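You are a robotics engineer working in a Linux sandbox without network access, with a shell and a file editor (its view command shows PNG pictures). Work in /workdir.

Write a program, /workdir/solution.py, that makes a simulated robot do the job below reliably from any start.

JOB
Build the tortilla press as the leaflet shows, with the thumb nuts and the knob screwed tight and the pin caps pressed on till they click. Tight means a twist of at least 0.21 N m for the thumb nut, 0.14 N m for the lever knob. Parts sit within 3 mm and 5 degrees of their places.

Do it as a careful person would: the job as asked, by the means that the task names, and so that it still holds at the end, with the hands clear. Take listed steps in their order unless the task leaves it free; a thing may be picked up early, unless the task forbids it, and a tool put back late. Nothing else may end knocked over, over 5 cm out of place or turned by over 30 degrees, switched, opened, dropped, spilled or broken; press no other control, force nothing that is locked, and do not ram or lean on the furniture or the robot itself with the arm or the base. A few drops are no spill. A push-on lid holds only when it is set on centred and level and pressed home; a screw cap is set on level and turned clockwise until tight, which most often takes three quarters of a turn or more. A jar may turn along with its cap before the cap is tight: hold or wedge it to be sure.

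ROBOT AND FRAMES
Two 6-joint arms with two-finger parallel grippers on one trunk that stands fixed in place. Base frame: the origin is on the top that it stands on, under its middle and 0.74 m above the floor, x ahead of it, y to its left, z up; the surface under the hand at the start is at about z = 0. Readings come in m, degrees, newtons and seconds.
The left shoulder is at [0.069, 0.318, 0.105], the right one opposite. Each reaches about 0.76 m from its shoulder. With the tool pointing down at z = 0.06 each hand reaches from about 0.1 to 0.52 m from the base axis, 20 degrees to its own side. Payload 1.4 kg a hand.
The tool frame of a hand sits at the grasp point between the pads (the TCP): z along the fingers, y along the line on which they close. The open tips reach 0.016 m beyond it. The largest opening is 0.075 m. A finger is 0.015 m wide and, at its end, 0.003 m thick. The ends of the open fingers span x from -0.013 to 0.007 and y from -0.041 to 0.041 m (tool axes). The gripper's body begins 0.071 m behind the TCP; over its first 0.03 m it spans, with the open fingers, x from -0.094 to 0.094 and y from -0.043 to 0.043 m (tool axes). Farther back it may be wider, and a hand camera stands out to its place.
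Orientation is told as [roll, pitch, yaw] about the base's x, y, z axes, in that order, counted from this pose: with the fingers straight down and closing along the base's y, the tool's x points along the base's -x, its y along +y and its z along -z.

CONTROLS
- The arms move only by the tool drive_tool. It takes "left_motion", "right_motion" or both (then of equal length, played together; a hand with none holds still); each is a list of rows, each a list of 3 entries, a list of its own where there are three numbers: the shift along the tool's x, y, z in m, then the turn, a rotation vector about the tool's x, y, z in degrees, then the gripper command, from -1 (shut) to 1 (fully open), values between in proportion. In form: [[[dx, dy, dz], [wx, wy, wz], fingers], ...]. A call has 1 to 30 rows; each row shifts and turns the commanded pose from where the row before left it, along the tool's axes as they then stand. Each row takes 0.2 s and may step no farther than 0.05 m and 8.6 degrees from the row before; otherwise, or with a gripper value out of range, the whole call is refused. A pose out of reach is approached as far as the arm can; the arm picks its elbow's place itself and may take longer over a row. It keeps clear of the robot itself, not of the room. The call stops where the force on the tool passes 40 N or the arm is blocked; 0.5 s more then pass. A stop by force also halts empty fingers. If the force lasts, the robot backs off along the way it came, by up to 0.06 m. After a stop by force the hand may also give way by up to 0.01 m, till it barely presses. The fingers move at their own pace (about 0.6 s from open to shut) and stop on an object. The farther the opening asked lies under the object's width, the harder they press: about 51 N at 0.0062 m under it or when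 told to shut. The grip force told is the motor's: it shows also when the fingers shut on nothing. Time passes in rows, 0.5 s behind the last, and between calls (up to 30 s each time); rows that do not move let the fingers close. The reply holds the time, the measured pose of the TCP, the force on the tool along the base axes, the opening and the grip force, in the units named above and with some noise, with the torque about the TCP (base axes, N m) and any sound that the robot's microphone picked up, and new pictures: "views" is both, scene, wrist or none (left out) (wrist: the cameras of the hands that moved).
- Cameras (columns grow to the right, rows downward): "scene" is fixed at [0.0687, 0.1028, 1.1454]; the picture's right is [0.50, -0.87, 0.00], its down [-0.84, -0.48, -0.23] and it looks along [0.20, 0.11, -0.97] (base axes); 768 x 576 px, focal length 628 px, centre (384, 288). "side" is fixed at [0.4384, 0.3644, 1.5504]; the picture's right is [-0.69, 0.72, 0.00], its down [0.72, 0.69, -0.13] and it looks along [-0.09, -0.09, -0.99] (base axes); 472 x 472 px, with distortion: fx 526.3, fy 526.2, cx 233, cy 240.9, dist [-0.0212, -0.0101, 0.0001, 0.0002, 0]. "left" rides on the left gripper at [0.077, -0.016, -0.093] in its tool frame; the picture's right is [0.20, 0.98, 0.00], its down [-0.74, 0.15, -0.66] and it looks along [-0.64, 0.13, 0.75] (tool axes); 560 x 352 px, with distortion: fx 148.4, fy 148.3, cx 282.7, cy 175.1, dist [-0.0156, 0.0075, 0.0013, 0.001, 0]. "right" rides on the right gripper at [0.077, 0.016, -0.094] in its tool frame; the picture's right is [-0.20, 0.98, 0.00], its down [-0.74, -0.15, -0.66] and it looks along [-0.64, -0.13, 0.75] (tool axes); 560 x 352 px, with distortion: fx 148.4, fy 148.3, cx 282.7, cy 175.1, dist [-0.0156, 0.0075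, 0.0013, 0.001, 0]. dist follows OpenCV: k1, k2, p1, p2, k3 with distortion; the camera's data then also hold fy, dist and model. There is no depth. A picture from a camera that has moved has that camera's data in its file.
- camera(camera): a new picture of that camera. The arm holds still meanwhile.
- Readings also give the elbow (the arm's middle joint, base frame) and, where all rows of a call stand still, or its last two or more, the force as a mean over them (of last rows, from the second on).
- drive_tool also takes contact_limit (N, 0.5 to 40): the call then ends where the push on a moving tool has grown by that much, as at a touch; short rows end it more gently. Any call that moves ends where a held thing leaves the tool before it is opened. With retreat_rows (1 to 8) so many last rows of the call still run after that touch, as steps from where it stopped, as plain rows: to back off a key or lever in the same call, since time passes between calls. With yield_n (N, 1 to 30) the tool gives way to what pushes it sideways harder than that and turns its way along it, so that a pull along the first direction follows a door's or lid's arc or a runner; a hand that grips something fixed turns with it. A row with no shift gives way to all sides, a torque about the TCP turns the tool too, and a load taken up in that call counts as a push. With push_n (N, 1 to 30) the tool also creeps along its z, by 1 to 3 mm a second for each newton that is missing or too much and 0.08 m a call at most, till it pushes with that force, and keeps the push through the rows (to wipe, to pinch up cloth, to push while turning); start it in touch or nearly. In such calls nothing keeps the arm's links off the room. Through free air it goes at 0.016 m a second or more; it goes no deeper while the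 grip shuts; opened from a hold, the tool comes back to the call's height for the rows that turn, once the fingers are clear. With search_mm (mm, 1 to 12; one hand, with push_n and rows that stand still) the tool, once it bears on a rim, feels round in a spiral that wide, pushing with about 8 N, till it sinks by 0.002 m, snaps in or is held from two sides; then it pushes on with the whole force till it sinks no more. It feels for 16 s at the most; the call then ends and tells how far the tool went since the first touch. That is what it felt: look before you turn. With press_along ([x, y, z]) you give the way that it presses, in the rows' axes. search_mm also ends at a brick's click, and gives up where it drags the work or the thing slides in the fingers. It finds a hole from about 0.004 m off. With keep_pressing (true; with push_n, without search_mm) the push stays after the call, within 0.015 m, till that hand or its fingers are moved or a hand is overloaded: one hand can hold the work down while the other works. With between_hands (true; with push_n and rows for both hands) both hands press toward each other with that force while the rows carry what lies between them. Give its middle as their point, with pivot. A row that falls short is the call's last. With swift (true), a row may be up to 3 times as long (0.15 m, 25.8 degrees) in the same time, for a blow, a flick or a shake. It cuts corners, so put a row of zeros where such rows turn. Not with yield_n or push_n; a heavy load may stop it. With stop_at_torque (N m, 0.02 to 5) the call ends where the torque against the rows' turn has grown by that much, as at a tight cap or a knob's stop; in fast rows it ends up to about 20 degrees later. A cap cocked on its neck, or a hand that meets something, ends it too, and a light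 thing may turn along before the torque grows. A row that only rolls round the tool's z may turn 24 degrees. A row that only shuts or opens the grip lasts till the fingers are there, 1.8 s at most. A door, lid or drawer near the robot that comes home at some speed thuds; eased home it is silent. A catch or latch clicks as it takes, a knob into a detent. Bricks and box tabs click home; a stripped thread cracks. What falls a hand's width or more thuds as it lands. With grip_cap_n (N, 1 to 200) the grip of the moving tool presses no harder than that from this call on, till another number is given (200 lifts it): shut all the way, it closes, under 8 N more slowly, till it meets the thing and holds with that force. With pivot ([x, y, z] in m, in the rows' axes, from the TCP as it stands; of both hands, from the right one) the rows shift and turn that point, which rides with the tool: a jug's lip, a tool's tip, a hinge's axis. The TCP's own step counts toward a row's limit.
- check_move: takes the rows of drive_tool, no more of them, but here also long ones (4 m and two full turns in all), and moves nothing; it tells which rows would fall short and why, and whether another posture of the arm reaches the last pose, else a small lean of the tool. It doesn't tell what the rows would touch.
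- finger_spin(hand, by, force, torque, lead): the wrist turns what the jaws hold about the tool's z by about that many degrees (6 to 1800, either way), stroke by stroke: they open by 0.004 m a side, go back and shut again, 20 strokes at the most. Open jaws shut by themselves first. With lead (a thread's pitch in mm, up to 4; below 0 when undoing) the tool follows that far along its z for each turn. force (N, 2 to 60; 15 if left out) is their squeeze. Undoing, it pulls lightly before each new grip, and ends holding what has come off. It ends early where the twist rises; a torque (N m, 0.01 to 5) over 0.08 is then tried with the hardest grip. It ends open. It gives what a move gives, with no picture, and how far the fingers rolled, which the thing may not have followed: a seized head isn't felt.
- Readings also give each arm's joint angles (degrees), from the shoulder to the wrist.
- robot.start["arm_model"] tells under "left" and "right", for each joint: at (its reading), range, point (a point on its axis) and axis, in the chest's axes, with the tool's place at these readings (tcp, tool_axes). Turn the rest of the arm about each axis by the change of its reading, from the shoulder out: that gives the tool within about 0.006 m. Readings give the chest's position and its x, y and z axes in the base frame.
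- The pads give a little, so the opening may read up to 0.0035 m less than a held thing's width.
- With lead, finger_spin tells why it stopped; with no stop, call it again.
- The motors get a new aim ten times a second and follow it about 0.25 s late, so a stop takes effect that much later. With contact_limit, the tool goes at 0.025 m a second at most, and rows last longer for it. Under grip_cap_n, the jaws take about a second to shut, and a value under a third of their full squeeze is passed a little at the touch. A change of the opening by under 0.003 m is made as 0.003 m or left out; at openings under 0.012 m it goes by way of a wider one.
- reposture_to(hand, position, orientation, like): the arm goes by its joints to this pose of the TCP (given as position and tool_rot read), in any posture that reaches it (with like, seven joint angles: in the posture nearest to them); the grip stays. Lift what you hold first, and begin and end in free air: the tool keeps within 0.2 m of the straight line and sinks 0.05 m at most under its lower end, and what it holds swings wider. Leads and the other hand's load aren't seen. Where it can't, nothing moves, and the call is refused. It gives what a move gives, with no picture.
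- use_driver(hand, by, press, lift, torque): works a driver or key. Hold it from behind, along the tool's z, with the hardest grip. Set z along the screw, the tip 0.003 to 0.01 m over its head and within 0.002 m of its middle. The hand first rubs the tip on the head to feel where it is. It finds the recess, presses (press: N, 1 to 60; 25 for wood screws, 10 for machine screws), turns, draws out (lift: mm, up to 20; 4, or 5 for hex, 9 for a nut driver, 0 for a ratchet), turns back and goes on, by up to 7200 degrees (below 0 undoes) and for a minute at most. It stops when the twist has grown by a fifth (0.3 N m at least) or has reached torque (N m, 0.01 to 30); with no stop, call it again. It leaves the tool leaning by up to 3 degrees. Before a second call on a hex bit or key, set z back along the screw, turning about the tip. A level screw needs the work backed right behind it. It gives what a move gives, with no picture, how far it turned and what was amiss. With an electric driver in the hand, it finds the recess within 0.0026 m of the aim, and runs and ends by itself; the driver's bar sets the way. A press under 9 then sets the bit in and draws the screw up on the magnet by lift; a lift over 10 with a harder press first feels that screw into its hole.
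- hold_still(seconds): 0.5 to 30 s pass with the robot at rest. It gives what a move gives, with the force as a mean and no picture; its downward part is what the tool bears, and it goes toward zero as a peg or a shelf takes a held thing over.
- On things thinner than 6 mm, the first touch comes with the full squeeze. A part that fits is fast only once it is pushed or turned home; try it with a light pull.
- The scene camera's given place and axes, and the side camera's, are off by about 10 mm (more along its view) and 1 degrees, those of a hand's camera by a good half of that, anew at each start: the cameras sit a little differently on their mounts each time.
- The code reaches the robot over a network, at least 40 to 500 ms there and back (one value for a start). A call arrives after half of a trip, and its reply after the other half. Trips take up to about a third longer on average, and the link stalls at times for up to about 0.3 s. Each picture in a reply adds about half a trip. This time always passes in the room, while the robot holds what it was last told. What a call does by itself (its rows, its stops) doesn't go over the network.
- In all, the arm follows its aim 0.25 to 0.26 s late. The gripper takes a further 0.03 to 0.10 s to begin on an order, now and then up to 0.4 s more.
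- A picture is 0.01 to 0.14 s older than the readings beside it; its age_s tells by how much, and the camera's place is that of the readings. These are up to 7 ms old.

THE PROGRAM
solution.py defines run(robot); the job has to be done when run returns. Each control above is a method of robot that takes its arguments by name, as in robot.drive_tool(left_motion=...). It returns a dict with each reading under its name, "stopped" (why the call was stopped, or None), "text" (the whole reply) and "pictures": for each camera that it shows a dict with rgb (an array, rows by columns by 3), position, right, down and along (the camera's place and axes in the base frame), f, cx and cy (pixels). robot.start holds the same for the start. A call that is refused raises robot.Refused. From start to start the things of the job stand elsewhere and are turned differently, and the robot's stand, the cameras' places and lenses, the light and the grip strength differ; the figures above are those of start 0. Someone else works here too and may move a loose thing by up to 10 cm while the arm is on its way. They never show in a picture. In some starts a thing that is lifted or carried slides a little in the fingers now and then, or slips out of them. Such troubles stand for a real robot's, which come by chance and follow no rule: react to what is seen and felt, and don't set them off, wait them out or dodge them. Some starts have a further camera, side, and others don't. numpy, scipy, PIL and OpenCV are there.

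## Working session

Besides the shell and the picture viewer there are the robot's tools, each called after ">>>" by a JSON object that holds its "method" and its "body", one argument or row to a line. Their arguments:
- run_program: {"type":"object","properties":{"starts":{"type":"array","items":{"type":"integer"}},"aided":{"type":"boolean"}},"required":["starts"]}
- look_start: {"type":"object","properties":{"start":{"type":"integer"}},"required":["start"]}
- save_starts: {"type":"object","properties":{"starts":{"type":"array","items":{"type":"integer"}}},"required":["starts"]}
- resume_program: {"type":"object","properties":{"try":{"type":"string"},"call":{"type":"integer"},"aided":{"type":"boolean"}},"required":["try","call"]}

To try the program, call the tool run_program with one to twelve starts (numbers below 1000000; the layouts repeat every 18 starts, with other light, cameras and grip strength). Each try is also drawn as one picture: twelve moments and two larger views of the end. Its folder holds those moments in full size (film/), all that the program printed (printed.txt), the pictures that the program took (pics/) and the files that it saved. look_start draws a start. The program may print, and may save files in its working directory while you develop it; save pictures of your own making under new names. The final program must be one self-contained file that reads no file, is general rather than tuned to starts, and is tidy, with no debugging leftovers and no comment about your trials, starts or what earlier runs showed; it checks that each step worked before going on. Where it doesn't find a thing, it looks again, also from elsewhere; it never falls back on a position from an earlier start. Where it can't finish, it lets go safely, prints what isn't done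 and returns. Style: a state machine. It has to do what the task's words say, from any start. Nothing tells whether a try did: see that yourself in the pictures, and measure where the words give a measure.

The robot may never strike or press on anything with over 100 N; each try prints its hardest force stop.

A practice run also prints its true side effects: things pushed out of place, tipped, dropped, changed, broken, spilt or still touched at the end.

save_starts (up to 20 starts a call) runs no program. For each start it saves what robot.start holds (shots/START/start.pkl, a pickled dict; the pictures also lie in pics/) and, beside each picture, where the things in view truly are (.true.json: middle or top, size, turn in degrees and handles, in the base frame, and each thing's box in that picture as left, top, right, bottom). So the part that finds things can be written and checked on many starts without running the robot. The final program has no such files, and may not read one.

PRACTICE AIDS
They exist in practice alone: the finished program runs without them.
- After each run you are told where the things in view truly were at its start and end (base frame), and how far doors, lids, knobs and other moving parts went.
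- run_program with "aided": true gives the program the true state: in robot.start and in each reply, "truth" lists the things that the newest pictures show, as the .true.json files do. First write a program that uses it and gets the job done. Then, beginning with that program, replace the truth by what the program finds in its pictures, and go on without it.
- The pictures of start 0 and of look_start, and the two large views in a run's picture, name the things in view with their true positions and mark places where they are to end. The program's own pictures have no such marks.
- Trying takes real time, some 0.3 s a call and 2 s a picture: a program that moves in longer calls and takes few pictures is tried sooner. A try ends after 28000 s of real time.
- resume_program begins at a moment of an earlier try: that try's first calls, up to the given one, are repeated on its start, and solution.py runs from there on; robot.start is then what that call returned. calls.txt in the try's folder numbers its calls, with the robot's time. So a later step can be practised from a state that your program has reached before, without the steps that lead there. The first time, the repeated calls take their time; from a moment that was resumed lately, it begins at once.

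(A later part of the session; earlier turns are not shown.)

```bash
cd /workdir; cat src/s5_arm.py src/s6_space.py src/s7_grips.py
```

```text
# ---------------------------------------------------------------------------------------------
# The arms. Joint angles are the six that move, counted alike for both arms.
# ---------------------------------------------------------------------------------------------

SIDES = {"left": 1, "right": -1}
DOWN = np.diag([-1.0, 1.0, -1.0, 1.0])
JOINT_AXES = (2, 1, 1, 1, 2, 0)
LINKS = (shift(), shift(0.02), shift(z=0.264), shift(0.245, 0, 0.06), shift(0.074), shift())
FLANGE = shift(0.1663, 0, -0.044) @ turn(1, 90)
UPPER_ARM, FOREARM, FOREARM_ANGLE = 0.264, np.hypot(0.245, 0.06), np.arctan2(0.06, 0.245)
GRAVITY = -9.81 * Z
LINK_WEIGHTS = [(1, (0, 0, 0.132), 1.2 * GRAVITY), (2, (0.12, 0, 0.05), 0.9 * GRAVITY),
                (3, (0.06, 0, 0.04), 0.45 * GRAVITY), (4, (0.02, 0, 0), 0.35 * GRAVITY),
                (6, (-0.035, 0, -0.1), 0.7 * GRAVITY)]
NM_PER_DEGREE = np.array([1.4, 1.4, 1.4, 0.175, 0.175, 0.175])
SAG_PER_NM = np.array([0, 0.05, 0.05, 0.45, 0.9, 0.2])
SWIVEL_PLAY = 0.11
CAMERA_AXES = np.array([[0.2024, 0.9793, 0], [-0.7387, 0.1523, -0.6566], [-0.643, 0.1324, 0.7544]])
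FULL_OPENING = 0.075
PINCH = np.array([0, 0, 0.01])

# Balls that cover the arm, as (x, y, z, radius) in a link's frame, and those of one finger (mm).
LINK_BALLS = {
    1: [(0, 0, z, 0.05) for z in (0.06, 0.12, 0.18, 0.23)],
    2: [(0, 0, 0, 0.06), (0, 0, 0.055, 0.055)] + [(x, 0, 0.06, 0.045) for x in (0.06, 0.11, 0.16, 0.21)],
    3: [(0, 0, 0, 0.048), (0.03, 0, 0.06, 0.038), (0.074, 0, 0.04, 0.04), (0.074, 0, 0.075, 0.043)],
}
FINGER_BALLS = np.array([
    (x, r, z, r) for z, r, back, count in ((14.4, 1.5, -6.5, 3), (8, 2.1, -11.5, 4), (2, 2.6, -17, 4),
                                           (-5, 3.2, -23.5, 4), (-13, 4, -31, 4), (-23, 6, -41, 4),
                                           (-34, 8.5, -52, 3), (-47, 12, -66, 3), (-62, 12.7, -80, 3))
    for x in np.linspace(back + r, 6.2 - r, count)]) * MM
PALM_BALLS = np.array(
    [(x, y, -86, 16) for x in (-72, -51, -30, -9) for y in (-31, -10, 10, 31)]
    + [(x, y, z, 4) for x in (-85, 4) for y in (-44, 44) for z in (-75, -97)]
    + [(-44, 0, z, 34) for z in (-110, -135, -160, -185)]) * MM


def chain(q):
    """The frames of the six links and of the tool in the arm's foot; q may be a stack."""
    q = np.asarray(q, float)
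    frames, T = [], np.eye(4)
    for i, (link, axis) in enumerate(zip(LINKS, JOINT_AXES)):
        T = T @ link @ turn(axis, q[..., i])
        frames.append(T)
    return frames + [T @ FLANGE]


def shoulder_and_elbow(out, up):
    """The two angles (radians) that bring the forearm's end there; NaN where it is too far."""
    far = np.hypot(out, up)
    with np.errstate(invalid="ignore"):
        shoulder = np.arccos((UPPER_ARM ** 2 + far ** 2 - FOREARM ** 2) / (2 * UPPER_ARM * far))
        elbow = np.arccos((UPPER_ARM ** 2 + FOREARM ** 2 - far ** 2) / (2 * UPPER_ARM * FOREARM))
    return np.arctan2(out, up) - shoulder, np.pi / 2 - elbow + FOREARM_ANGLE


def unchain(T):
    """The joint angles for tool poses given in the arm's foot."""
    wrist = T @ inv(FLANGE)
    x, y, z = np.moveaxis(wrist[..., :3, 3], -1, 0)
    swivel = np.arctan2(y, x)
    M = turn(2, -swivel / DEG) @ wrist
    pitch = np.arctan2(-M[..., 2, 0], M[..., 0, 0])
    pitch = np.where(pitch < -np.pi / 2, pitch + 2 * np.pi, pitch)
    shoulder, elbow = shoulder_and_elbow(np.hypot(x, y) - 0.02 - 0.074 * np.cos(pitch),
                                         z + 0.074 * np.sin(pitch))
    return np.stack([swivel, shoulder, elbow, pitch - shoulder - elbow,
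                     np.arcsin(np.clip(M[..., 1, 0], -1, 1)),
                     np.arctan2(-M[..., 1, 2], M[..., 1, 1])], -1) / DEG


def body_jacobian(q):
    """The tool's twist, in its own axes, for a degree of each joint."""
    *links, tool = chain(q)
    columns = [adjoint(inv(tool) @ link)[:, 3 + axis] for link, axis in zip(links, JOINT_AXES)]
    return np.array(columns).T * DEG


def joint_torques(q, forces):
    """The joints' torques under forces, each a link's number, a point in it and a vector."""
    frames = chain(q)
    torques = np.zeros(np.shape(q))
    for link, centre, force in forces:
        point = apply(frames[link], centre)
        for joint in range(min(link + 1, 6)):
            (x, y, z), axis = (point - frames[joint][..., :3, 3]).T, frames[joint][..., :3, JOINT_AXES[joint]].T
            torques[..., joint] += (axis[0] * (y * force[2] - z * force[1]) + axis[1] * (z * force[0] - x * force[2])
                                    + axis[2] * (x * force[1] - y * force[0])).T
    return torques


class Joints(Frame):
    """The tool in the arm's foot: the read angles plus their offsets, sag and gear play."""

    def __init__(self, belief, foot, q):
        self.offsets, self.sag = np.zeros(6), SAG_PER_NM.copy()
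        self.q, self.play, self.load = q, 0.0, []
        deviations = np.r_[0.5, 1, 1.5, 2.5, 2, 3.5, SAG_PER_NM * 0.3 + 0.005]
        super().__init__(belief, foot, None, np.diag(deviations ** 2))
        self.move_to(q)

    def bend(self, q):
        return self.offsets + self.sag * joint_torques(q, LINK_WEIGHTS + self.load) + np.eye(6)[0] * self.play

    def own_jacobian(self):
        J = body_jacobian(self.q + self.bend(self.q))
        return np.c_[J, J * joint_torques(self.q, LINK_WEIGHTS + self.load)]

    def correct(self, error):
        self.offsets, self.sag = self.offsets + error[:6], self.sag + error[6:]
        self.move_to(self.q)

    def move_to(self, q):
        self.play = np.clip(self.play - (q[0] - self.q[0]), -SWIVEL_PLAY, SWIVEL_PLAY)
        self.q = q
        self.local = chain(q + self.bend(q))[-1]


class Arm:
    def __init__(self, belief, name, reply):
        self.name, self.side = name, SIDES[name]
        self.mount = shift(0.06, 0.3 * self.side, 0.105)
        self.low = np.array([-160.5 - 12.5 * self.side, -88, -68, -88, -88, -118])
        self.high = np.array([160.5 - 12.5 * self.side, 118, 85, 88, 88, 118])
        self.aim = self.read_angles(reply)
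        self.foot = Frame(belief, None, self.mount, spread((7, 7, 3), (0.7, 0.7, 0.5)))
        self.joints = Joints(belief, self.foot, self.aim)
        self.tool = Frame(belief, self.joints, shift(), spread((0.2, 0.2, 0.4), 0.08))
        self.hand = Frame(belief, self.tool, shift(), spread(0.4, 0.12))
        axes = CAMERA_AXES * np.array([[self.side, 1, 1], [1, self.side, 1], [1, self.side, 1]])
        seat = pose(Rotation.from_matrix(axes.T).as_matrix(), (0.0777, -0.016 * self.side, -0.0943))
        self.camera = Frame(belief, self.hand, seat, spread((3.5, 4.5, 9), 0.4))
        self.opening = self.width = reply[name + "_width"]
        self.held = None
        self.aim_known = False
        self.bias = np.zeros(6)
        self.finger_fits = 0

    @property
    def q(self):
        return self.joints.q

    def read_angles(self, reply):
        roll, pitch, yaw = reply[self.name + "_tool_rot"]
        T = shift(*reply[self.name + "_position"]) @ turn(2, yaw) @ turn(1, pitch) @ turn(0, roll) @ DOWN
        q = unchain(inv(self.mount) @ T)
        if not np.isfinite(q).all():
            a, s = reply[self.name + "_joint angles"], -self.side
            q = np.array([s * a[0], a[1], a[3] - 90, a[4], -s * (a[5] - 90), s * a[6]])
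        return q

    def take_reading(self, reply):
        q = self.read_angles(reply)
        moved = np.abs(q - self.q)
        self.width = reply[self.name + "_width"]
        self.joints.move_to(q)
        if moved.max() > 0.12:
            keep = np.exp(-moved.max() / 15 - 0.03)
            swivel = body_jacobian(q)[:, 0] * min(moved[0], 0.06)
            self.hand.local = twist(untwist(self.hand.local) * keep)
            self.hand.blur(spread(0.4, 0.12) * (1 - keep ** 2) + np.outer(swivel, swivel) * keep, keep)

    def as_read(self, q):
        """The tool pose that the robot reads, and is told, for joint angles."""
        return self.mount @ chain(q)[-1]

    def command(self, q, push=None):
        """The aim that brings the soft joints to q under their load, pushing with a force if told."""
        aim = q + self.bias - joint_torques(q, self.joints.load) / NM_PER_DEGREE
        if push is not None:
            aim += joint_torques(q, [(6, PINCH, push)]) * (1 / NM_PER_DEGREE + self.joints.sag)
        return aim

    def frames(self, q):
        """Where the links and the hand truly are at read joint angles."""
        frames = [self.foot.pose @ T for T in chain(q + self.joints.bend(q))]
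        return frames[:-1] + [frames[-1] @ self.tool.local @ self.hand.local]

    def solve(self, T):
        """The read joint angles that put the hand truly at T; NaN where it is out of reach."""
        true = unchain(inv(self.foot.pose) @ T @ inv(self.tool.local @ self.hand.local))
        return true - self.joints.bend(true - self.joints.offsets)

    def slack(self, q):
        """How many degrees the joints stay inside their limits."""
        return np.nan_to_num(np.minimum(q - self.low, self.high - q).min(-1), nan=-99)

    def hand_balls(self, opening):
        lens = self.camera.local[:3, 3] - self.camera.local[:3, 2] * 0.011
        stalk = [np.r_[lens + share * ((-0.044, 0, -0.12) - lens), 0.009] for share in (0.22, 0.4, 0.58)]
        finger = FINGER_BALLS + (0, opening / 2, 0, 0)
        return np.vstack([finger, finger * (1, -1, 1, 1), PALM_BALLS, np.r_[lens, 0.024], stalk])

    def balls(self, q, opening):
        """Centres and radii of the balls that cover the arm; the links' come first."""
        frames = self.frames(q)
        groups = [(frames[i], np.array(balls)) for i, balls in LINK_BALLS.items()]
        groups.append((frames[-1], self.hand_balls(opening)))
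        return (np.concatenate([apply(T, balls[:, :3]) for T, balls in groups], -2),
                np.concatenate([balls[:, 3] for _, balls in groups]))


# ---------------------------------------------------------------------------------------------
# Keeping clear of things
# ---------------------------------------------------------------------------------------------

SIGHT = 0.04
ROOMY = 0.015
JOINT_PACE = np.array([1.6, 1.6, 1.3, 1, 1, 1])
LINK_BALL_COUNT = sum(map(len, LINK_BALLS.values()))


def shape_distance(shape, points):
    """How far points, given in a shape's frame, lie outside its boxes."""
    nearest = np.full(len(points), np.inf)
    for middle, half, rounding in shape.boxes:
        x, y, z = (np.abs(points - middle) - half + (rounding, rounding, 0)).T
        flat = np.hypot(np.maximum(x, 0), np.maximum(y, 0)) + np.minimum(np.maximum(x, y), 0) - rounding
        outside = np.hypot(np.maximum(flat, 0), np.maximum(z, 0))
        nearest = np.minimum(nearest, outside + np.minimum(np.maximum(flat, z), 0))
    return nearest


def shape_clearance(shape, T, centres, radii):
    """The gap between a shape at T and each of a stack of ball sets, up to SIGHT."""
    gaps = np.full(len(centres), SIGHT)
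    local = apply(inv(T), centres)
    beyond = np.abs(local - shape.middle) - (shape.high - shape.low) / 2
    sets, balls = np.nonzero(np.maximum(np.maximum(beyond[..., 0], beyond[..., 1]), beyond[..., 2])
                             < radii + SIGHT)
    np.minimum.at(gaps, sets, shape_distance(shape, local[sets, balls]) - radii[balls])
    return gaps


class Space:
    """What one arm has to keep clear of.

    solids: (shape, pose) pairs. load: the (shape, pose in the hand) of what is carried.
    other: the other arm's balls.
    """

    def __init__(self, arm, opening, solids, other=None, load=None):
        self.arm, self.opening, self.other, self.load = arm, opening, other, load
        self.solids = solids + [(STAND, np.eye(4))]
        self.skeleton = np.vstack([apply(T, shape.skeleton) for shape, T in self.solids])

    def clearance(self, qs):
        parts = np.array_split(qs, 1 + len(qs) // 250)
        return np.concatenate([self.some_clearance(part) for part in parts if len(part)] + [[]])

    def some_clearance(self, qs):
        centres, radii = self.arm.balls(qs, self.opening)
        gaps = np.full(len(qs), SIGHT)
        if self.load:
            shape, seat = self.load
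            held = self.arm.frames(qs)[-1] @ seat
            centres = np.concatenate([centres, apply(held, shape.skeleton)], 1)
            radii = np.r_[radii, np.zeros(len(shape.skeleton))]
            offsets = self.skeleton - apply(held, shape.middle)[:, None]
            sets, points = np.nonzero((offsets ** 2).sum(-1) < (shape.radius + SIGHT) ** 2)
            local = np.einsum("ni,nij->nj", offsets[sets, points], held[sets, :3, :3]) + shape.middle
            np.minimum.at(gaps, sets, shape_distance(shape, local))
        gaps = np.minimum(gaps, (centres[..., 2] - radii).min(1))
        low, high = centres.min((0, 1)) - 0.1, centres.max((0, 1)) + 0.1
        for shape, T in self.solids:
            middle = apply(T, shape.middle)
            if norm(middle - np.clip(middle, low, high)) < shape.radius:
                first = 2 if shape is STAND else 0
                gaps = np.minimum(gaps, shape_clearance(shape, T, centres[:, first:], radii[first:]))
        far_balls = slice(LINK_BALL_COUNT, None)
        for i in range(4):
            own = norm(centres[:, far_balls] - centres[:, i:i + 1]) - radii[far_balls] - radii[i]
            gaps = np.minimum(gaps, own.min(1))
        if self.other:
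            gaps = np.minimum(gaps, ball_clearance(centres, radii, *self.other))
        return gaps

    def rate(self, poses, ways, distances):
        """A cost for standing at each of poses and leaving it along its way; inf if impossible."""
        stops = np.repeat(poses[:, None], len(distances), 1)
        stops[..., :3, 3] += np.asarray(ways).reshape(-1, 1, 3) * np.array(distances)[:, None]
        qs = self.arm.solve(stops)
        slack = self.arm.slack(qs).min(1)
        slack[np.nan_to_num(np.abs(np.diff(qs, axis=1)).max((1, 2))) > 30] = -99
        costs = np.full(len(poses), np.inf)
        good = np.flatnonzero(slack > 1.5)
        gaps = self.clearance(qs[good].reshape(-1, 6)).reshape(len(good), len(distances))
        cramped = 3 * (1 - np.minimum(gaps[:, 1:].min(1) / 0.008, 1)) ** 2
        strained = 2 * (1 - np.minimum(slack[good] / 10, 1)) ** 2
        costs[good] = np.where(gaps.min(1) > 0.3 * MM, cramped + strained, np.inf)
        return costs

    def raised(self, q, height):
        """Joint angles near q with the hand about that much higher."""
        for _ in range(3):
            tool = chain(q)[-1]
            J = body_jacobian(q) * np.r_[1, 1, 1, 0.05, 0.05, 0.05][:, None]
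            J[:, (q > self.arm.high - 3) | (q < self.arm.low + 3)] = 0
            step = np.linalg.solve(J.T @ J + 2e-7 * np.eye(6), J.T @ np.r_[tool[2, :3] * height / 3, 0, 0, 0])
            q = np.clip(q + step, self.arm.low + 2, self.arm.high - 2)
        return q

    def route(self, start, goal):
        """A list of joint angles from start to goal through free air, or None."""
        ends = np.array([start, goal])
        end_gaps = self.clearance(ends) - 0.5 * MM
        end_points = self.arm.frames(ends)[-1][:, :3, 3]

        def passable(qs, margin):
            points = self.arm.frames(qs)[-1][:, :3, 3]
            needed = (end_gaps + 0.12 * norm(points[:, None] - end_points)).min(1)
            return self.clearance(qs) >= np.minimum(needed, margin)

        line = start + np.outer((0, 0.15, 0.35, 0.5, 0.65, 0.85, 1), goal - start)
        nodes = [self.raised(q, height) for q in line for height in (0.025, 0.055, 0.09, 0.14, 0.2)]
        random = np.random.default_rng(0)
        for margin, extra in ((ROOMY, 0), (ROOMY / 2, 60), (ROOMY / 3, 200)):
            scattered = np.array(nodes)[random.integers(len(nodes), size=extra)]
            scattered = scattered + random.normal(0, 1, (extra, 6)) * (12, 12, 12, 18, 18, 25)
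            vias = np.vstack([nodes, scattered[self.arm.slack(scattered) > 2]])
            path = self.search(np.vstack([ends, vias[passable(vias, margin)]]),
                               lambda qs: passable(qs, margin).all())
            if path is not None:
                return path
        return None

    def search(self, nodes, passable):
        """The shortest passable way from the first node to the second; edges are tried lazily."""
        heights = self.arm.frames(nodes)[-1][:, 2, 3]
        lengths = norm((nodes[:, None] - nodes) * JOINT_PACE)
        costs = lengths ** 1.1 * (1 + (8 if self.load else 1) * np.maximum.outer(heights, heights)) + 15
        tried = np.zeros(costs.shape, bool)
        for _ in range(150):
            before = dijkstra(costs, indices=0, return_predecessors=True)[1]
            if before[1] < 0:
                return None
            order = [1]
            while order[0] != 0:
                order.insert(0, before[order[0]])
            for a, b in zip(order, order[1:]):
                if not tried[a, b]:
                    tried[a, b] = tried[b, a] = True
                    if not passable(np.linspace(nodes[a], nodes[b], int(lengths[a, b] / 2) + 3)):
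                        costs[a, b] = costs[b, a] = 0
                        break
            else:
                return nodes[order]
        return None


def ball_clearance(centres, radii, others, other_radii):
    """The gap between each of a stack of ball sets and one further set, up to SIGHT."""
    gaps = np.full(len(centres), SIGHT)
    low = (others - other_radii[:, None]).min(0) - SIGHT
    high = (others + other_radii[:, None]).max(0) + SIGHT
    sets, balls = np.nonzero(norm(centres - np.clip(centres, low, high)) < radii)
    if len(sets):
        between_balls = cdist(centres[sets, balls], others) - other_radii
        np.minimum.at(gaps, sets, between_balls.min(1) - radii[balls])
    return gaps


# ---------------------------------------------------------------------------------------------
# How each kind of part is gripped, lies and goes into its place
# ---------------------------------------------------------------------------------------------

Grip = namedtuple("Grip", "pose cost")
Handling = namedtuple("Handling", "width grips turns seat_turns way travel lying")


def pinch(point, leans, depth, yaw=0, cost=0.0, best_lean=0):
    """Grips that close along y turned by yaw, with point (mm) that far beyond the TCP."""
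    return [Grip(shift(*np.array(point) * MM) @ turn(2, yaw) @ turn(1, lean) @ DOWN @ shift(z=-depth * MM),
                 cost + ((lean - best_lean) / 45) ** 2) for lean in leans]


def both_ways(point, leans, depth, yaw=0, **options):
    return pinch(point, leans, depth, yaw, **options) + pinch(point, leans, depth, yaw + 180, **options)


STROKE_STEP = 12
LEANS = range(-60, 46, 15)
FINE_LEANS = range(-36, 37, 9)
ONCE, TWICE, ALL_ROUND = turn(2, [0]), turn(2, [0, 180]), turn(2, np.arange(0, 360, 15))
EIGHT_FLATS, ANY_ROLL = turn(1, np.arange(0, 360, 45)), turn(1, np.arange(0, 360, 15))
HANDLING = {
    "fork": Handling(0.0374, pinch((0, 0, 74), LEANS, 2) + pinch((0, 0, 55), (-90, -75, -60), 2),
                     TWICE, TWICE, Z, 0.022, shift()),
    "hinge": Handling(0.0374, pinch((0, 0, 32), LEANS, 2), TWICE, TWICE, Z, 0.022, shift()),
    "plate": Handling(0.028, both_ways((7.5, 0, 33), LEANS, 3), ONCE, ONCE, Z, 0.038, shift()),
    "lever": Handling(0.028, [grip for x in (0, -30, 30, -60, 60, -85)
                              for grip in both_ways((x, 0, 12), LEANS, 8, cost=(x / 50) ** 2)],
                      ONCE, ONCE, Z, 0.03, shift()),
    "pad": Handling(0.028, pinch((0, 0, 10.5), FINE_LEANS, 10), TWICE, TWICE, Z, 0.018, shift()),
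    "nut": Handling(0.027, pinch((0, 0, 10), FINE_LEANS, 10.5), ALL_ROUND, ALL_ROUND, Z, 0.02, shift()),
    "knob": Handling(0.035, pinch((0, 0, 22), LEANS, 6), ALL_ROUND, ALL_ROUND, Z, 0.016, shift()),
    "pin": Handling(0.0214, both_ways((0, 10.5, 0), FINE_LEANS, 10.5, yaw=90),
                    EIGHT_FLATS, ANY_ROLL, Y, 0.058, shift(z=0.0106)),
    "cap": Handling(0.0219, both_ways((0, -11, 0), FINE_LEANS, 10.5, yaw=90),
                    EIGHT_FLATS, ANY_ROLL, -Y, 0.02, shift(z=0.0109)),
}

MASSES = {"plate": 0.53, "fork": 0.32, "hinge": 0.27, "lever": 0.12, "nut": 0.055, "pin": 0.05,
          "pad": 0.04, "knob": 0.03, "cap": 0.01}
CENTRES_OF_MASS = {"plate": (0.0075, 0, 0.015), "fork": (0, 0, 0.026), "hinge": (0, 0, 0.01)}


def at(x=0, y=0, z=0):
    return shift(x * MM, y * MM, z * MM)


# The leaflet's steps: each part with its place on a part that is already there.
Step = namedtuple("Step", "name kind anchor seat")
LEAFLET = [
    Step("lever bracket", "fork", "base", at(FORK_X, 0, BOARD_TOP)),
    Step("hinge bracket", "hinge", "base", at(HINGE_X, 0, BOARD_TOP)),
    *(Step(f"thumb nut {n}", "nut", "base", at(x, y, BOARD_TOP + FOOT)) for n, (x, y) in enumerate(STUDS, 1)),
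    Step("plate", "plate", "hinge bracket", at(-PLATE_HOLE_X)),
    Step("hinge pin", "pin", "hinge bracket", at(0, EAR_OUTSIDE, HINGE_HOLE_Z)),
    Step("hinge cap", "cap", "hinge bracket", at(0, -EAR_OUTSIDE, HINGE_HOLE_Z)),
    Step("wear pad", "pad", "plate", at(PEGS_X, 0, RIB_TOP)),
    Step("lever", "lever", "lever bracket", at(-LEVER_HOLE_X, 0, FORK_HOLE_Z - LEVER_HOLE_Z)),
    Step("lever pin", "pin", "lever bracket", at(0, EAR_OUTSIDE, FORK_HOLE_Z)),
    Step("lever cap", "cap", "lever bracket", at(0, -EAR_OUTSIDE, FORK_HOLE_Z)),
    Step("knob", "knob", "lever", at(LEVER_STUD_X, 0, LEVER_TOP)),
]


def rate_grips(space, kind, T, turns, way, travel):
    """For each grip on a part at T, the cheapest hand pose and its cost."""
    grips = np.array([grip.pose for grip in HANDLING[kind].grips])
    poses = (T @ turns)[None] @ grips[:, None]
    costs = space.rate(poses.reshape(-1, 4, 4), way, (0, 0.004, travel / 2, travel)).reshape(poses.shape[:2])
    costs += 0.3 * (np.nan_to_num(space.arm.solve(poses)[..., 5]) / 90) ** 2
    rows = np.arange(len(grips))
    return poses[rows, costs.argmin(1)], costs.min(1)


def rate_strokes(space, kind, T, travel):
    """For each grip on a screwed part, the pose from which the hand can turn it farthest."""
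    grips = np.array([grip.pose for grip in HANDLING[kind].grips])
    poses = (T @ turn(2, -np.arange(0, 360, STROKE_STEP)))[None] @ grips[:, None]
    costs = space.rate(poses.reshape(-1, 4, 4), Z, (0, 0.004, travel)).reshape(poses.shape[:2])
    runs = np.stack([np.roll(costs < 2.2, -k, 1) for k in range(costs.shape[1])], -1).cumprod(-1).sum(-1)
    rows, best = np.arange(len(grips)), runs.argmax(1)
    sweeps = (runs.max(1) - 1) * STROKE_STEP
    return poses[rows, best], np.where(sweeps > 0, 200 / np.maximum(sweeps, 1), np.inf), sweeps
```

```bash
cd /workdir; cat src/s8_rig.py src/s9_skills.py
```

```text
# ---------------------------------------------------------------------------------------------
# Moving and looking
# ---------------------------------------------------------------------------------------------

SHUT = 0.0
STICTION = np.array([0.7, 1.3, 0.9, 1.5, 1.5, 1.5])
FADING = np.linspace(1, 0, 14) * np.resize((1, -1), 14)
GOOD_FIT = 0.2


def raised(T, height, way=Z):
    return pose(None, way * height) @ T


def quiet_dither(q):
    """A joint wiggle that frees every joint from its friction and moves the TCP least."""
    wiggles = grid(*[(1, -1)] * 6) * STICTION
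    motion = wiggles @ body_jacobian(q).T * (1, 1, 1, 0.03, 0.03, 0.03)
    return wiggles[norm(motion).argmin()]


class Rig:
    """The robot and what it believes about the room."""

    def __init__(self, robot):
        self.robot, self.reply = robot, robot.start
        self.belief = Belief()
        self.arms = [Arm(self.belief, name, robot.start) for name in SIDES]
        self.things = []

    def other(self, arm):
        return self.arms[arm is self.arms[0]]

    def space(self, arm, opening=None, without=(), carrying=True):
        other = self.other(arm)
        solids = [(t.shape, t.pose) for t in self.things if t is not arm.held and t not in without]
        load = (arm.held.shape, arm.held.local) if arm.held and carrying else None
        opening = arm.width if opening is None else opening
        return Space(arm, opening, solids, other.balls(other.q, other.width), load)

    def call(self, control, **arguments):
        try:
            self.reply = getattr(self.robot, control)(**arguments)
        except self.robot.Refused as refusal:
            raise Trouble(f"{control} was refused: {refusal}")
        for arm in self.arms:
            arm.take_reading(self.reply)
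        return self.reply

    def drive(self, plans, **options):
        """Plays (aim, opening) lists, one for each arm given. Tells why it stopped, if it did."""
        count = max(map(len, plans.values()))
        for first in range(0, count, 30):
            motions = {}
            for arm, plan in plans.items():
                rows = motions[arm.name + "_motion"] = []
                for i in range(first, min(first + 30, count)):
                    aim, arm.opening = plan[min(i, len(plan) - 1)]
                    step = untwist(inv(arm.as_read(arm.aim)) @ arm.as_read(aim))
                    rows.append([step[:3].tolist(), (step[3:] / DEG).tolist(),
                                 float(np.clip(2 * arm.opening / FULL_OPENING - 1, -1, 1))])
                    arm.aim = aim
            stopped = self.call("drive_tool", **motions, **options)["stopped"]
            if stopped:
                for arm in plans:
                    arm.aim, arm.aim_known = arm.q, False
                return stopped
        return None

    def rows_through(self, arm, qs, stride, opening=None, start=None):
        """A plan through joint angles in steps of at most stride (m), from the present aim."""
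        plan, last = [], arm.aim if start is None else start
        for q in qs:
            fine = np.linspace(last, arm.command(q), 9)
            tools = chain(fine)[-1]
            steps = np.array([apart(a, b) for a, b in zip(tools, tools[1:])]).max(0) * 8
            count = int(np.ceil(max(steps[0] / stride, steps[1] / min(8.2, stride * 400), 1e-6)))
            plan += [(aim, arm.opening if opening is None else opening)
                     for aim in np.linspace(last, fine[-1], count + 1)[1:]]
            last = fine[-1]
        return plan

    def reach(self, arm, T):
        q = arm.solve(T)
        if not np.all(arm.slack(q) > -1):
            raise Trouble(f"the {arm.name} hand cannot reach there")
        return q

    def line(self, arm, T):
        """Joint angles along the straight way from where the hand is to T."""
        count = 1 + int(apart(arm.hand.pose, T)[0] / 0.015)
        return self.reach(arm, between(arm.hand.pose, T, np.arange(1, count + 1) / count))

    def slide(self, arm, T, stride=0.01, **options):
        return self.drive({arm: self.rows_through(arm, self.line(arm, T), stride)}, **options)

    def set_fingers(self, arm, opening):
        if self.drive({arm: [(arm.aim, opening)] * 2}):
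            raise Trouble("the fingers were stopped")

    def resume_aim(self, arm):
        """Tells the arm a pose outright, so that the relative rows start from a known one."""
        q = arm.command(arm.q)
        T = arm.as_read(q)
        angles = Rotation.from_matrix((T @ DOWN)[:3, :3]).as_euler("xyz", degrees=True)
        self.call("reposture_to", hand=arm.name, position=T[:3, 3].tolist(), orientation=angles.tolist(),
                  like=list(self.reply[arm.name + "_joint angles"]))
        arm.aim, arm.aim_known = q, True

    def travel(self, arm, q, opening=None):
        """Goes to joint angles through free air; the fingers change on the way."""
        if not arm.aim_known:
            self.resume_aim(arm)
        space = self.space(arm, None if opening is None else max(opening, arm.width))
        path = space.route(arm.q, q)
        if path is None:
            raise Trouble(f"no free way for the {arm.name} arm")
        plan, last = [], arm.aim
        for a, b in zip(path, path[1:]):
            pieces = np.linspace(a, b, 2 + int(norm((b - a) * JOINT_PACE) / 22))
            gaps = space.clearance(np.linspace(a, b, 3 * len(pieces) - 2))
            for i, piece in enumerate(pieces[1:]):
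                stride = np.clip(0.012 + gaps[3 * i:3 * i + 4].min(), 0.015, 0.035 if arm.held else 0.048)
                plan += self.rows_through(arm, [piece], stride, opening, last)
                last = plan[-1][0]
        stopped = self.drive({arm: plan})
        if stopped:
            raise Trouble(f"the {arm.name} arm was stopped: {stopped}")

    def miss(self, arm, T):
        """How far the hand, and with it what it holds, is from T."""
        points = np.zeros((1, 3)) if arm.held is None else apply(arm.held.local, arm.held.shape.skeleton)
        return max(norm(apply(arm.hand.pose, points) - apply(T, points)).max(),
                   apart(arm.hand.pose, T)[1] * 0.5 * MM)

    def settle(self, arm, T, tolerance, tries=5):
        """Brings the hand to rest at T nearby, wiggling the joints out of their friction."""
        q = self.reach(arm, T)
        for _ in range(tries):
            if self.miss(arm, T) < tolerance:
                return True
            wiggle = quiet_dither(q)
            plan = self.rows_through(arm, self.line(arm, T), 0.01)[:-1]
            if self.drive({arm: plan + [(arm.command(q) + wiggle * share, arm.opening) for share in FADING]}):
                raise Trouble(f"the {arm.name} hand met something")
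            arm.bias = np.clip(arm.bias + 0.8 * (q - arm.q), -4, 4)
        return self.miss(arm, T) < tolerance

    def screen(self, viewer, but=None):
        """A test for which points, given in a camera's frame, are hidden from it."""
        into = inv(viewer.pose)
        solids = [(t.shape, into @ t.pose) for t in self.things if t is not but] + [(STAND, into)]
        centres, radii = [], []
        for arm in self.arms:
            own = arm.camera is viewer
            balls = arm.balls(arm.q, arm.width)
            centres.append(apply(into, balls[0][:LINK_BALL_COUNT if own else None]))
            radii.append(balls[1][:LINK_BALL_COUNT if own else None])
            if own and but is not arm.hand:
                hand = into @ arm.hand.pose
                solids += [(FINGERS[s], hand @ shift(y=s * arm.width / 2)) for s in (-1, 1)] + [(PALM, hand)]
        centres, radii = np.vstack(centres), np.concatenate(radii)
        solids = [(shape, inv(T), apply(T, shape.middle)) for shape, T in solids]

        def hidden(points):
            far = norm(points)
            along = np.clip(points @ centres.T / far[:, None], 0, far[:, None])
            mask = ((centres ** 2).sum(1) - 2 * along * (points @ centres.T) / far[:, None] + along ** 2
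                    < radii ** 2).any(1)
            for shape, U, middle in solids:
                ahead = points @ middle / far
                near = ~mask & (middle @ middle - ahead ** 2 < shape.radius ** 2) & (ahead - shape.radius < far)
                if near.any():
                    mask[near] = shape.hides(U[:3, 3], apply(U, points[near]))
            return mask
        return hidden

    def leeway(self, thing):
        """How a thing may have moved unnoticed: in the fingers, or where it stands."""
        for arm in self.arms:
            if arm.held is thing:
                return thing.looseness((2, 0.2, 2), (0.4, 4 if thing.shape.radius>0.03 else 0.3, 0.4), arm.hand.pose @ shift(z=0.008))
        return thing.looseness((2, 2, 0.1), (0.05, 0.05, 2))

    def observe(self, picture, viewer, thing, leeway=None):
        """Fits a thing where it is expected in a picture and believes a good fit."""
        leeway = self.leeway(thing) if leeway is None else leeway
        T, _, prior = self.belief.relation(viewer, thing)
        fit = fit_shape(picture, thing.shape, T, prior + leeway, self.screen(viewer, thing))
        if fit is None or fit.score < GOOD_FIT or fit.size < 15:
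            return None
        if evidence(fit, prior + leeway) > evidence(fit, prior) + 2:
            thing.blur(leeway)
        self.belief.absorb(viewer, thing, fit)
        return fit

    def picture(self, camera):
        return Picture(self.robot.camera(camera=camera)["pictures"][camera])

    def wrist_picture(self, arm):
        """A picture from a hand's camera; the first ones also tell how the camera sits."""
        picture = self.picture(arm.name)
        if arm.finger_fits < 5 and arm.held is None:
            T, _, prior = self.belief.relation(arm.camera, arm.hand)
            fit = fit_shape(picture, draw_finger_lines(arm.side, arm.width), T, prior,
                            self.screen(arm.camera, arm.hand))
            if fit and fit.score > 0.35:
                self.belief.absorb(arm.camera, arm.hand, fit)
                arm.finger_fits += 1
        return picture

    def look(self, arm, *wanted, others=0):
        """Measures the wanted things, and some others in view; tells whether all were found."""
        picture = self.wrist_picture(arm)
        into = inv(arm.camera.pose)
        points = {t: apply(into, t.centre) for t in self.things if t not in wanted}
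        shown = [t for t, point in points.items() if picture.shows(point, picture.project(point))]
        shown.sort(key=lambda t: norm(points[t]) - 1.5 * t.shape.radius)
        ordered = sorted([*wanted, *shown[:others]], key=lambda t: -min(t.shape.radius, 0.2) + (t.kind == "leaflet"))
        fits = {thing: self.observe(picture, arm.camera, thing) for thing in ordered}
        return all(fits[thing] for thing in wanted)


# ---------------------------------------------------------------------------------------------
# Picking and placing
# ---------------------------------------------------------------------------------------------

HOVER = 0.035
WIDE, NARROW = 0.014, 0.007
PARKED = np.array([50, -10, -10, 70, 0, 0])
Choice = namedtuple("Choice", "cost arm thing grip goal")


class Hands(Rig):
    def park(self, arm):
        q = PARKED * (arm.side, 1, 1, 1, 1, 1)
        if np.abs(arm.q - q).max() > 8:
            self.travel(arm, q)

    def view(self, arm, point, height, heading_wanted=0):
        """Brings a hand's camera over a point, well clear of everything."""
        space = self.space(arm)
        options = grid(np.arange(0, 360, 20), (0, -15, -30, -45), (0, 0.04, 0.08))
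        poses = (shift(*point[:2], height) @ turn(2, options[:, 0]) @ twist(np.outer(options[:, 2], (-1, 0, 0, 0, 0, 0)))
                 @ turn(1, options[:, 1]) @ DOWN)
        qs = arm.solve(poses)
        good = np.flatnonzero(arm.slack(qs) > 4)
        good = good[space.clearance(qs[good]) > 0.03]
        if not len(good):
            return False
        costs = np.abs(qs[good, 5] - heading_wanted) / 60 + np.abs(options[good, 1]) / 30 + options[good, 2] / 0.08
        self.travel(arm, qs[good[costs.argmin()]])
        return True

    def choose(self, things, goal, arms):
        """The cheapest arm, thing and grip that take one of things straight to goal."""
        choices = []
        for thing, arm in itertools.product(things, arms):
            how = HANDLING[thing.kind]
            space = self.space(arm, how.width + WIDE, without=[thing])
            space.other = None
            picks, pick_costs = rate_grips(space, thing.kind, thing.pose, how.turns, Z, HOVER)
            space.opening = how.width + NARROW
            if thing.kind in ("nut", "knob"):
                puts, put_costs, _ = rate_strokes(space, thing.kind, goal, how.travel)
            else:
                way = goal[:3, :3] @ how.way
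                puts, put_costs = rate_grips(space, thing.kind, goal, how.seat_turns, way, how.travel)
            costs = pick_costs + put_costs + [grip.cost for grip in how.grips]
            best = costs.argmin()
            if np.isfinite(costs[best]):
                grip = inv(thing.pose) @ picks[best]
                choices.append(Choice(costs[best], arm, thing, grip, inv(goal) @ puts[best] @ inv(grip)))
        return min(choices, default=None, key=lambda choice: choice.cost)

    def pick(self, arm, thing, grip):
        width = HANDLING[thing.kind].width
        self.travel(arm, self.reach(arm, raised(thing.pose @ grip, HOVER)), width + WIDE)
        if not self.look(arm, thing, others=3):
            raise Trouble(f"the {thing.kind} is not where it was")
        self.settle(arm, raised(thing.pose @ grip, HOVER * 0.8), 2 * MM, tries=2)
        self.look(arm, thing)
        self.slide(arm, raised(thing.pose @ grip, 0.003))
        self.settle(arm, thing.pose @ grip, 1 * MM, tries=3)
        self.set_fingers(arm, SHUT)
        if not -0.005 < arm.width - width < 0.003:
            raise Trouble(f"the fingers closed to {arm.width:.4f} on the {thing.kind}")
        slip = untwist(inv(arm.hand.pose) @ thing.pose @ grip) * (1, 0, 1, 0, 1, 0)
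        thing.put(arm.hand, twist(slip) @ inv(grip), spread(0.01, 0.01))
        thing.blur(thing.looseness((0.8, 0.3, 0.6), (0.7, 1.5, 0.7), arm.hand.pose @ shift(z=0.008)))
        centre = apply(thing.local, CENTRES_OF_MASS.get(thing.kind, thing.shape.middle))
        arm.held, arm.joints.load = thing, [(6, centre, MASSES[thing.kind] * GRAVITY)]
        self.slide(arm, raised(arm.hand.pose, HOVER))
        if not self.look(arm, thing):
            raise Trouble(f"the {thing.kind} is not in the fingers")

    def holding_at(self, arm, T):
        return T @ inv(arm.held.local)

    def align(self, arm, anchor, seat, tolerance, *guides):
        """Looks and corrects until the held part stands at seat in anchor's frame."""
        for _ in range(5):
            if not self.look(arm, arm.held, anchor, *guides):
                raise Trouble(f"the {arm.held.kind} or its place is out of sight")
            T = self.holding_at(arm, anchor.pose @ seat)
            if self.miss(arm, T) < tolerance:
                return
            self.settle(arm, T, tolerance * 0.8, tries=3)

    def ease(self, arm, T, rows=14):
        """Moves straight to T under a fading wiggle; tells how far short the hand stays."""
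        start = arm.hand.pose
        qs = self.reach(arm, between(start, T, np.minimum(np.arange(1, rows + 5) / rows, 1)))
        shares = np.r_[np.resize((0.45, -0.45), rows), 0.35, -0.25, 0.12, 0]
        wiggle = quiet_dither(qs[0])
        self.drive({arm: [(arm.command(q) + wiggle * share, arm.opening) for q, share in zip(qs, shares)]})
        return (T - arm.hand.pose)[:3, 3] @ unit((T - start)[:3, 3])

    def let_go(self, arm, parent, gap=NARROW):
        thing = arm.held
        thing.hand_to(parent)
        arm.held, arm.joints.load = None, []
        aim = arm.command(arm.q)
        self.drive({arm: self.rows_through(arm, [arm.q], 0.01) + [(aim, SHUT)]
                    + [(aim, HANDLING[thing.kind].width + gap)] * 2})
```

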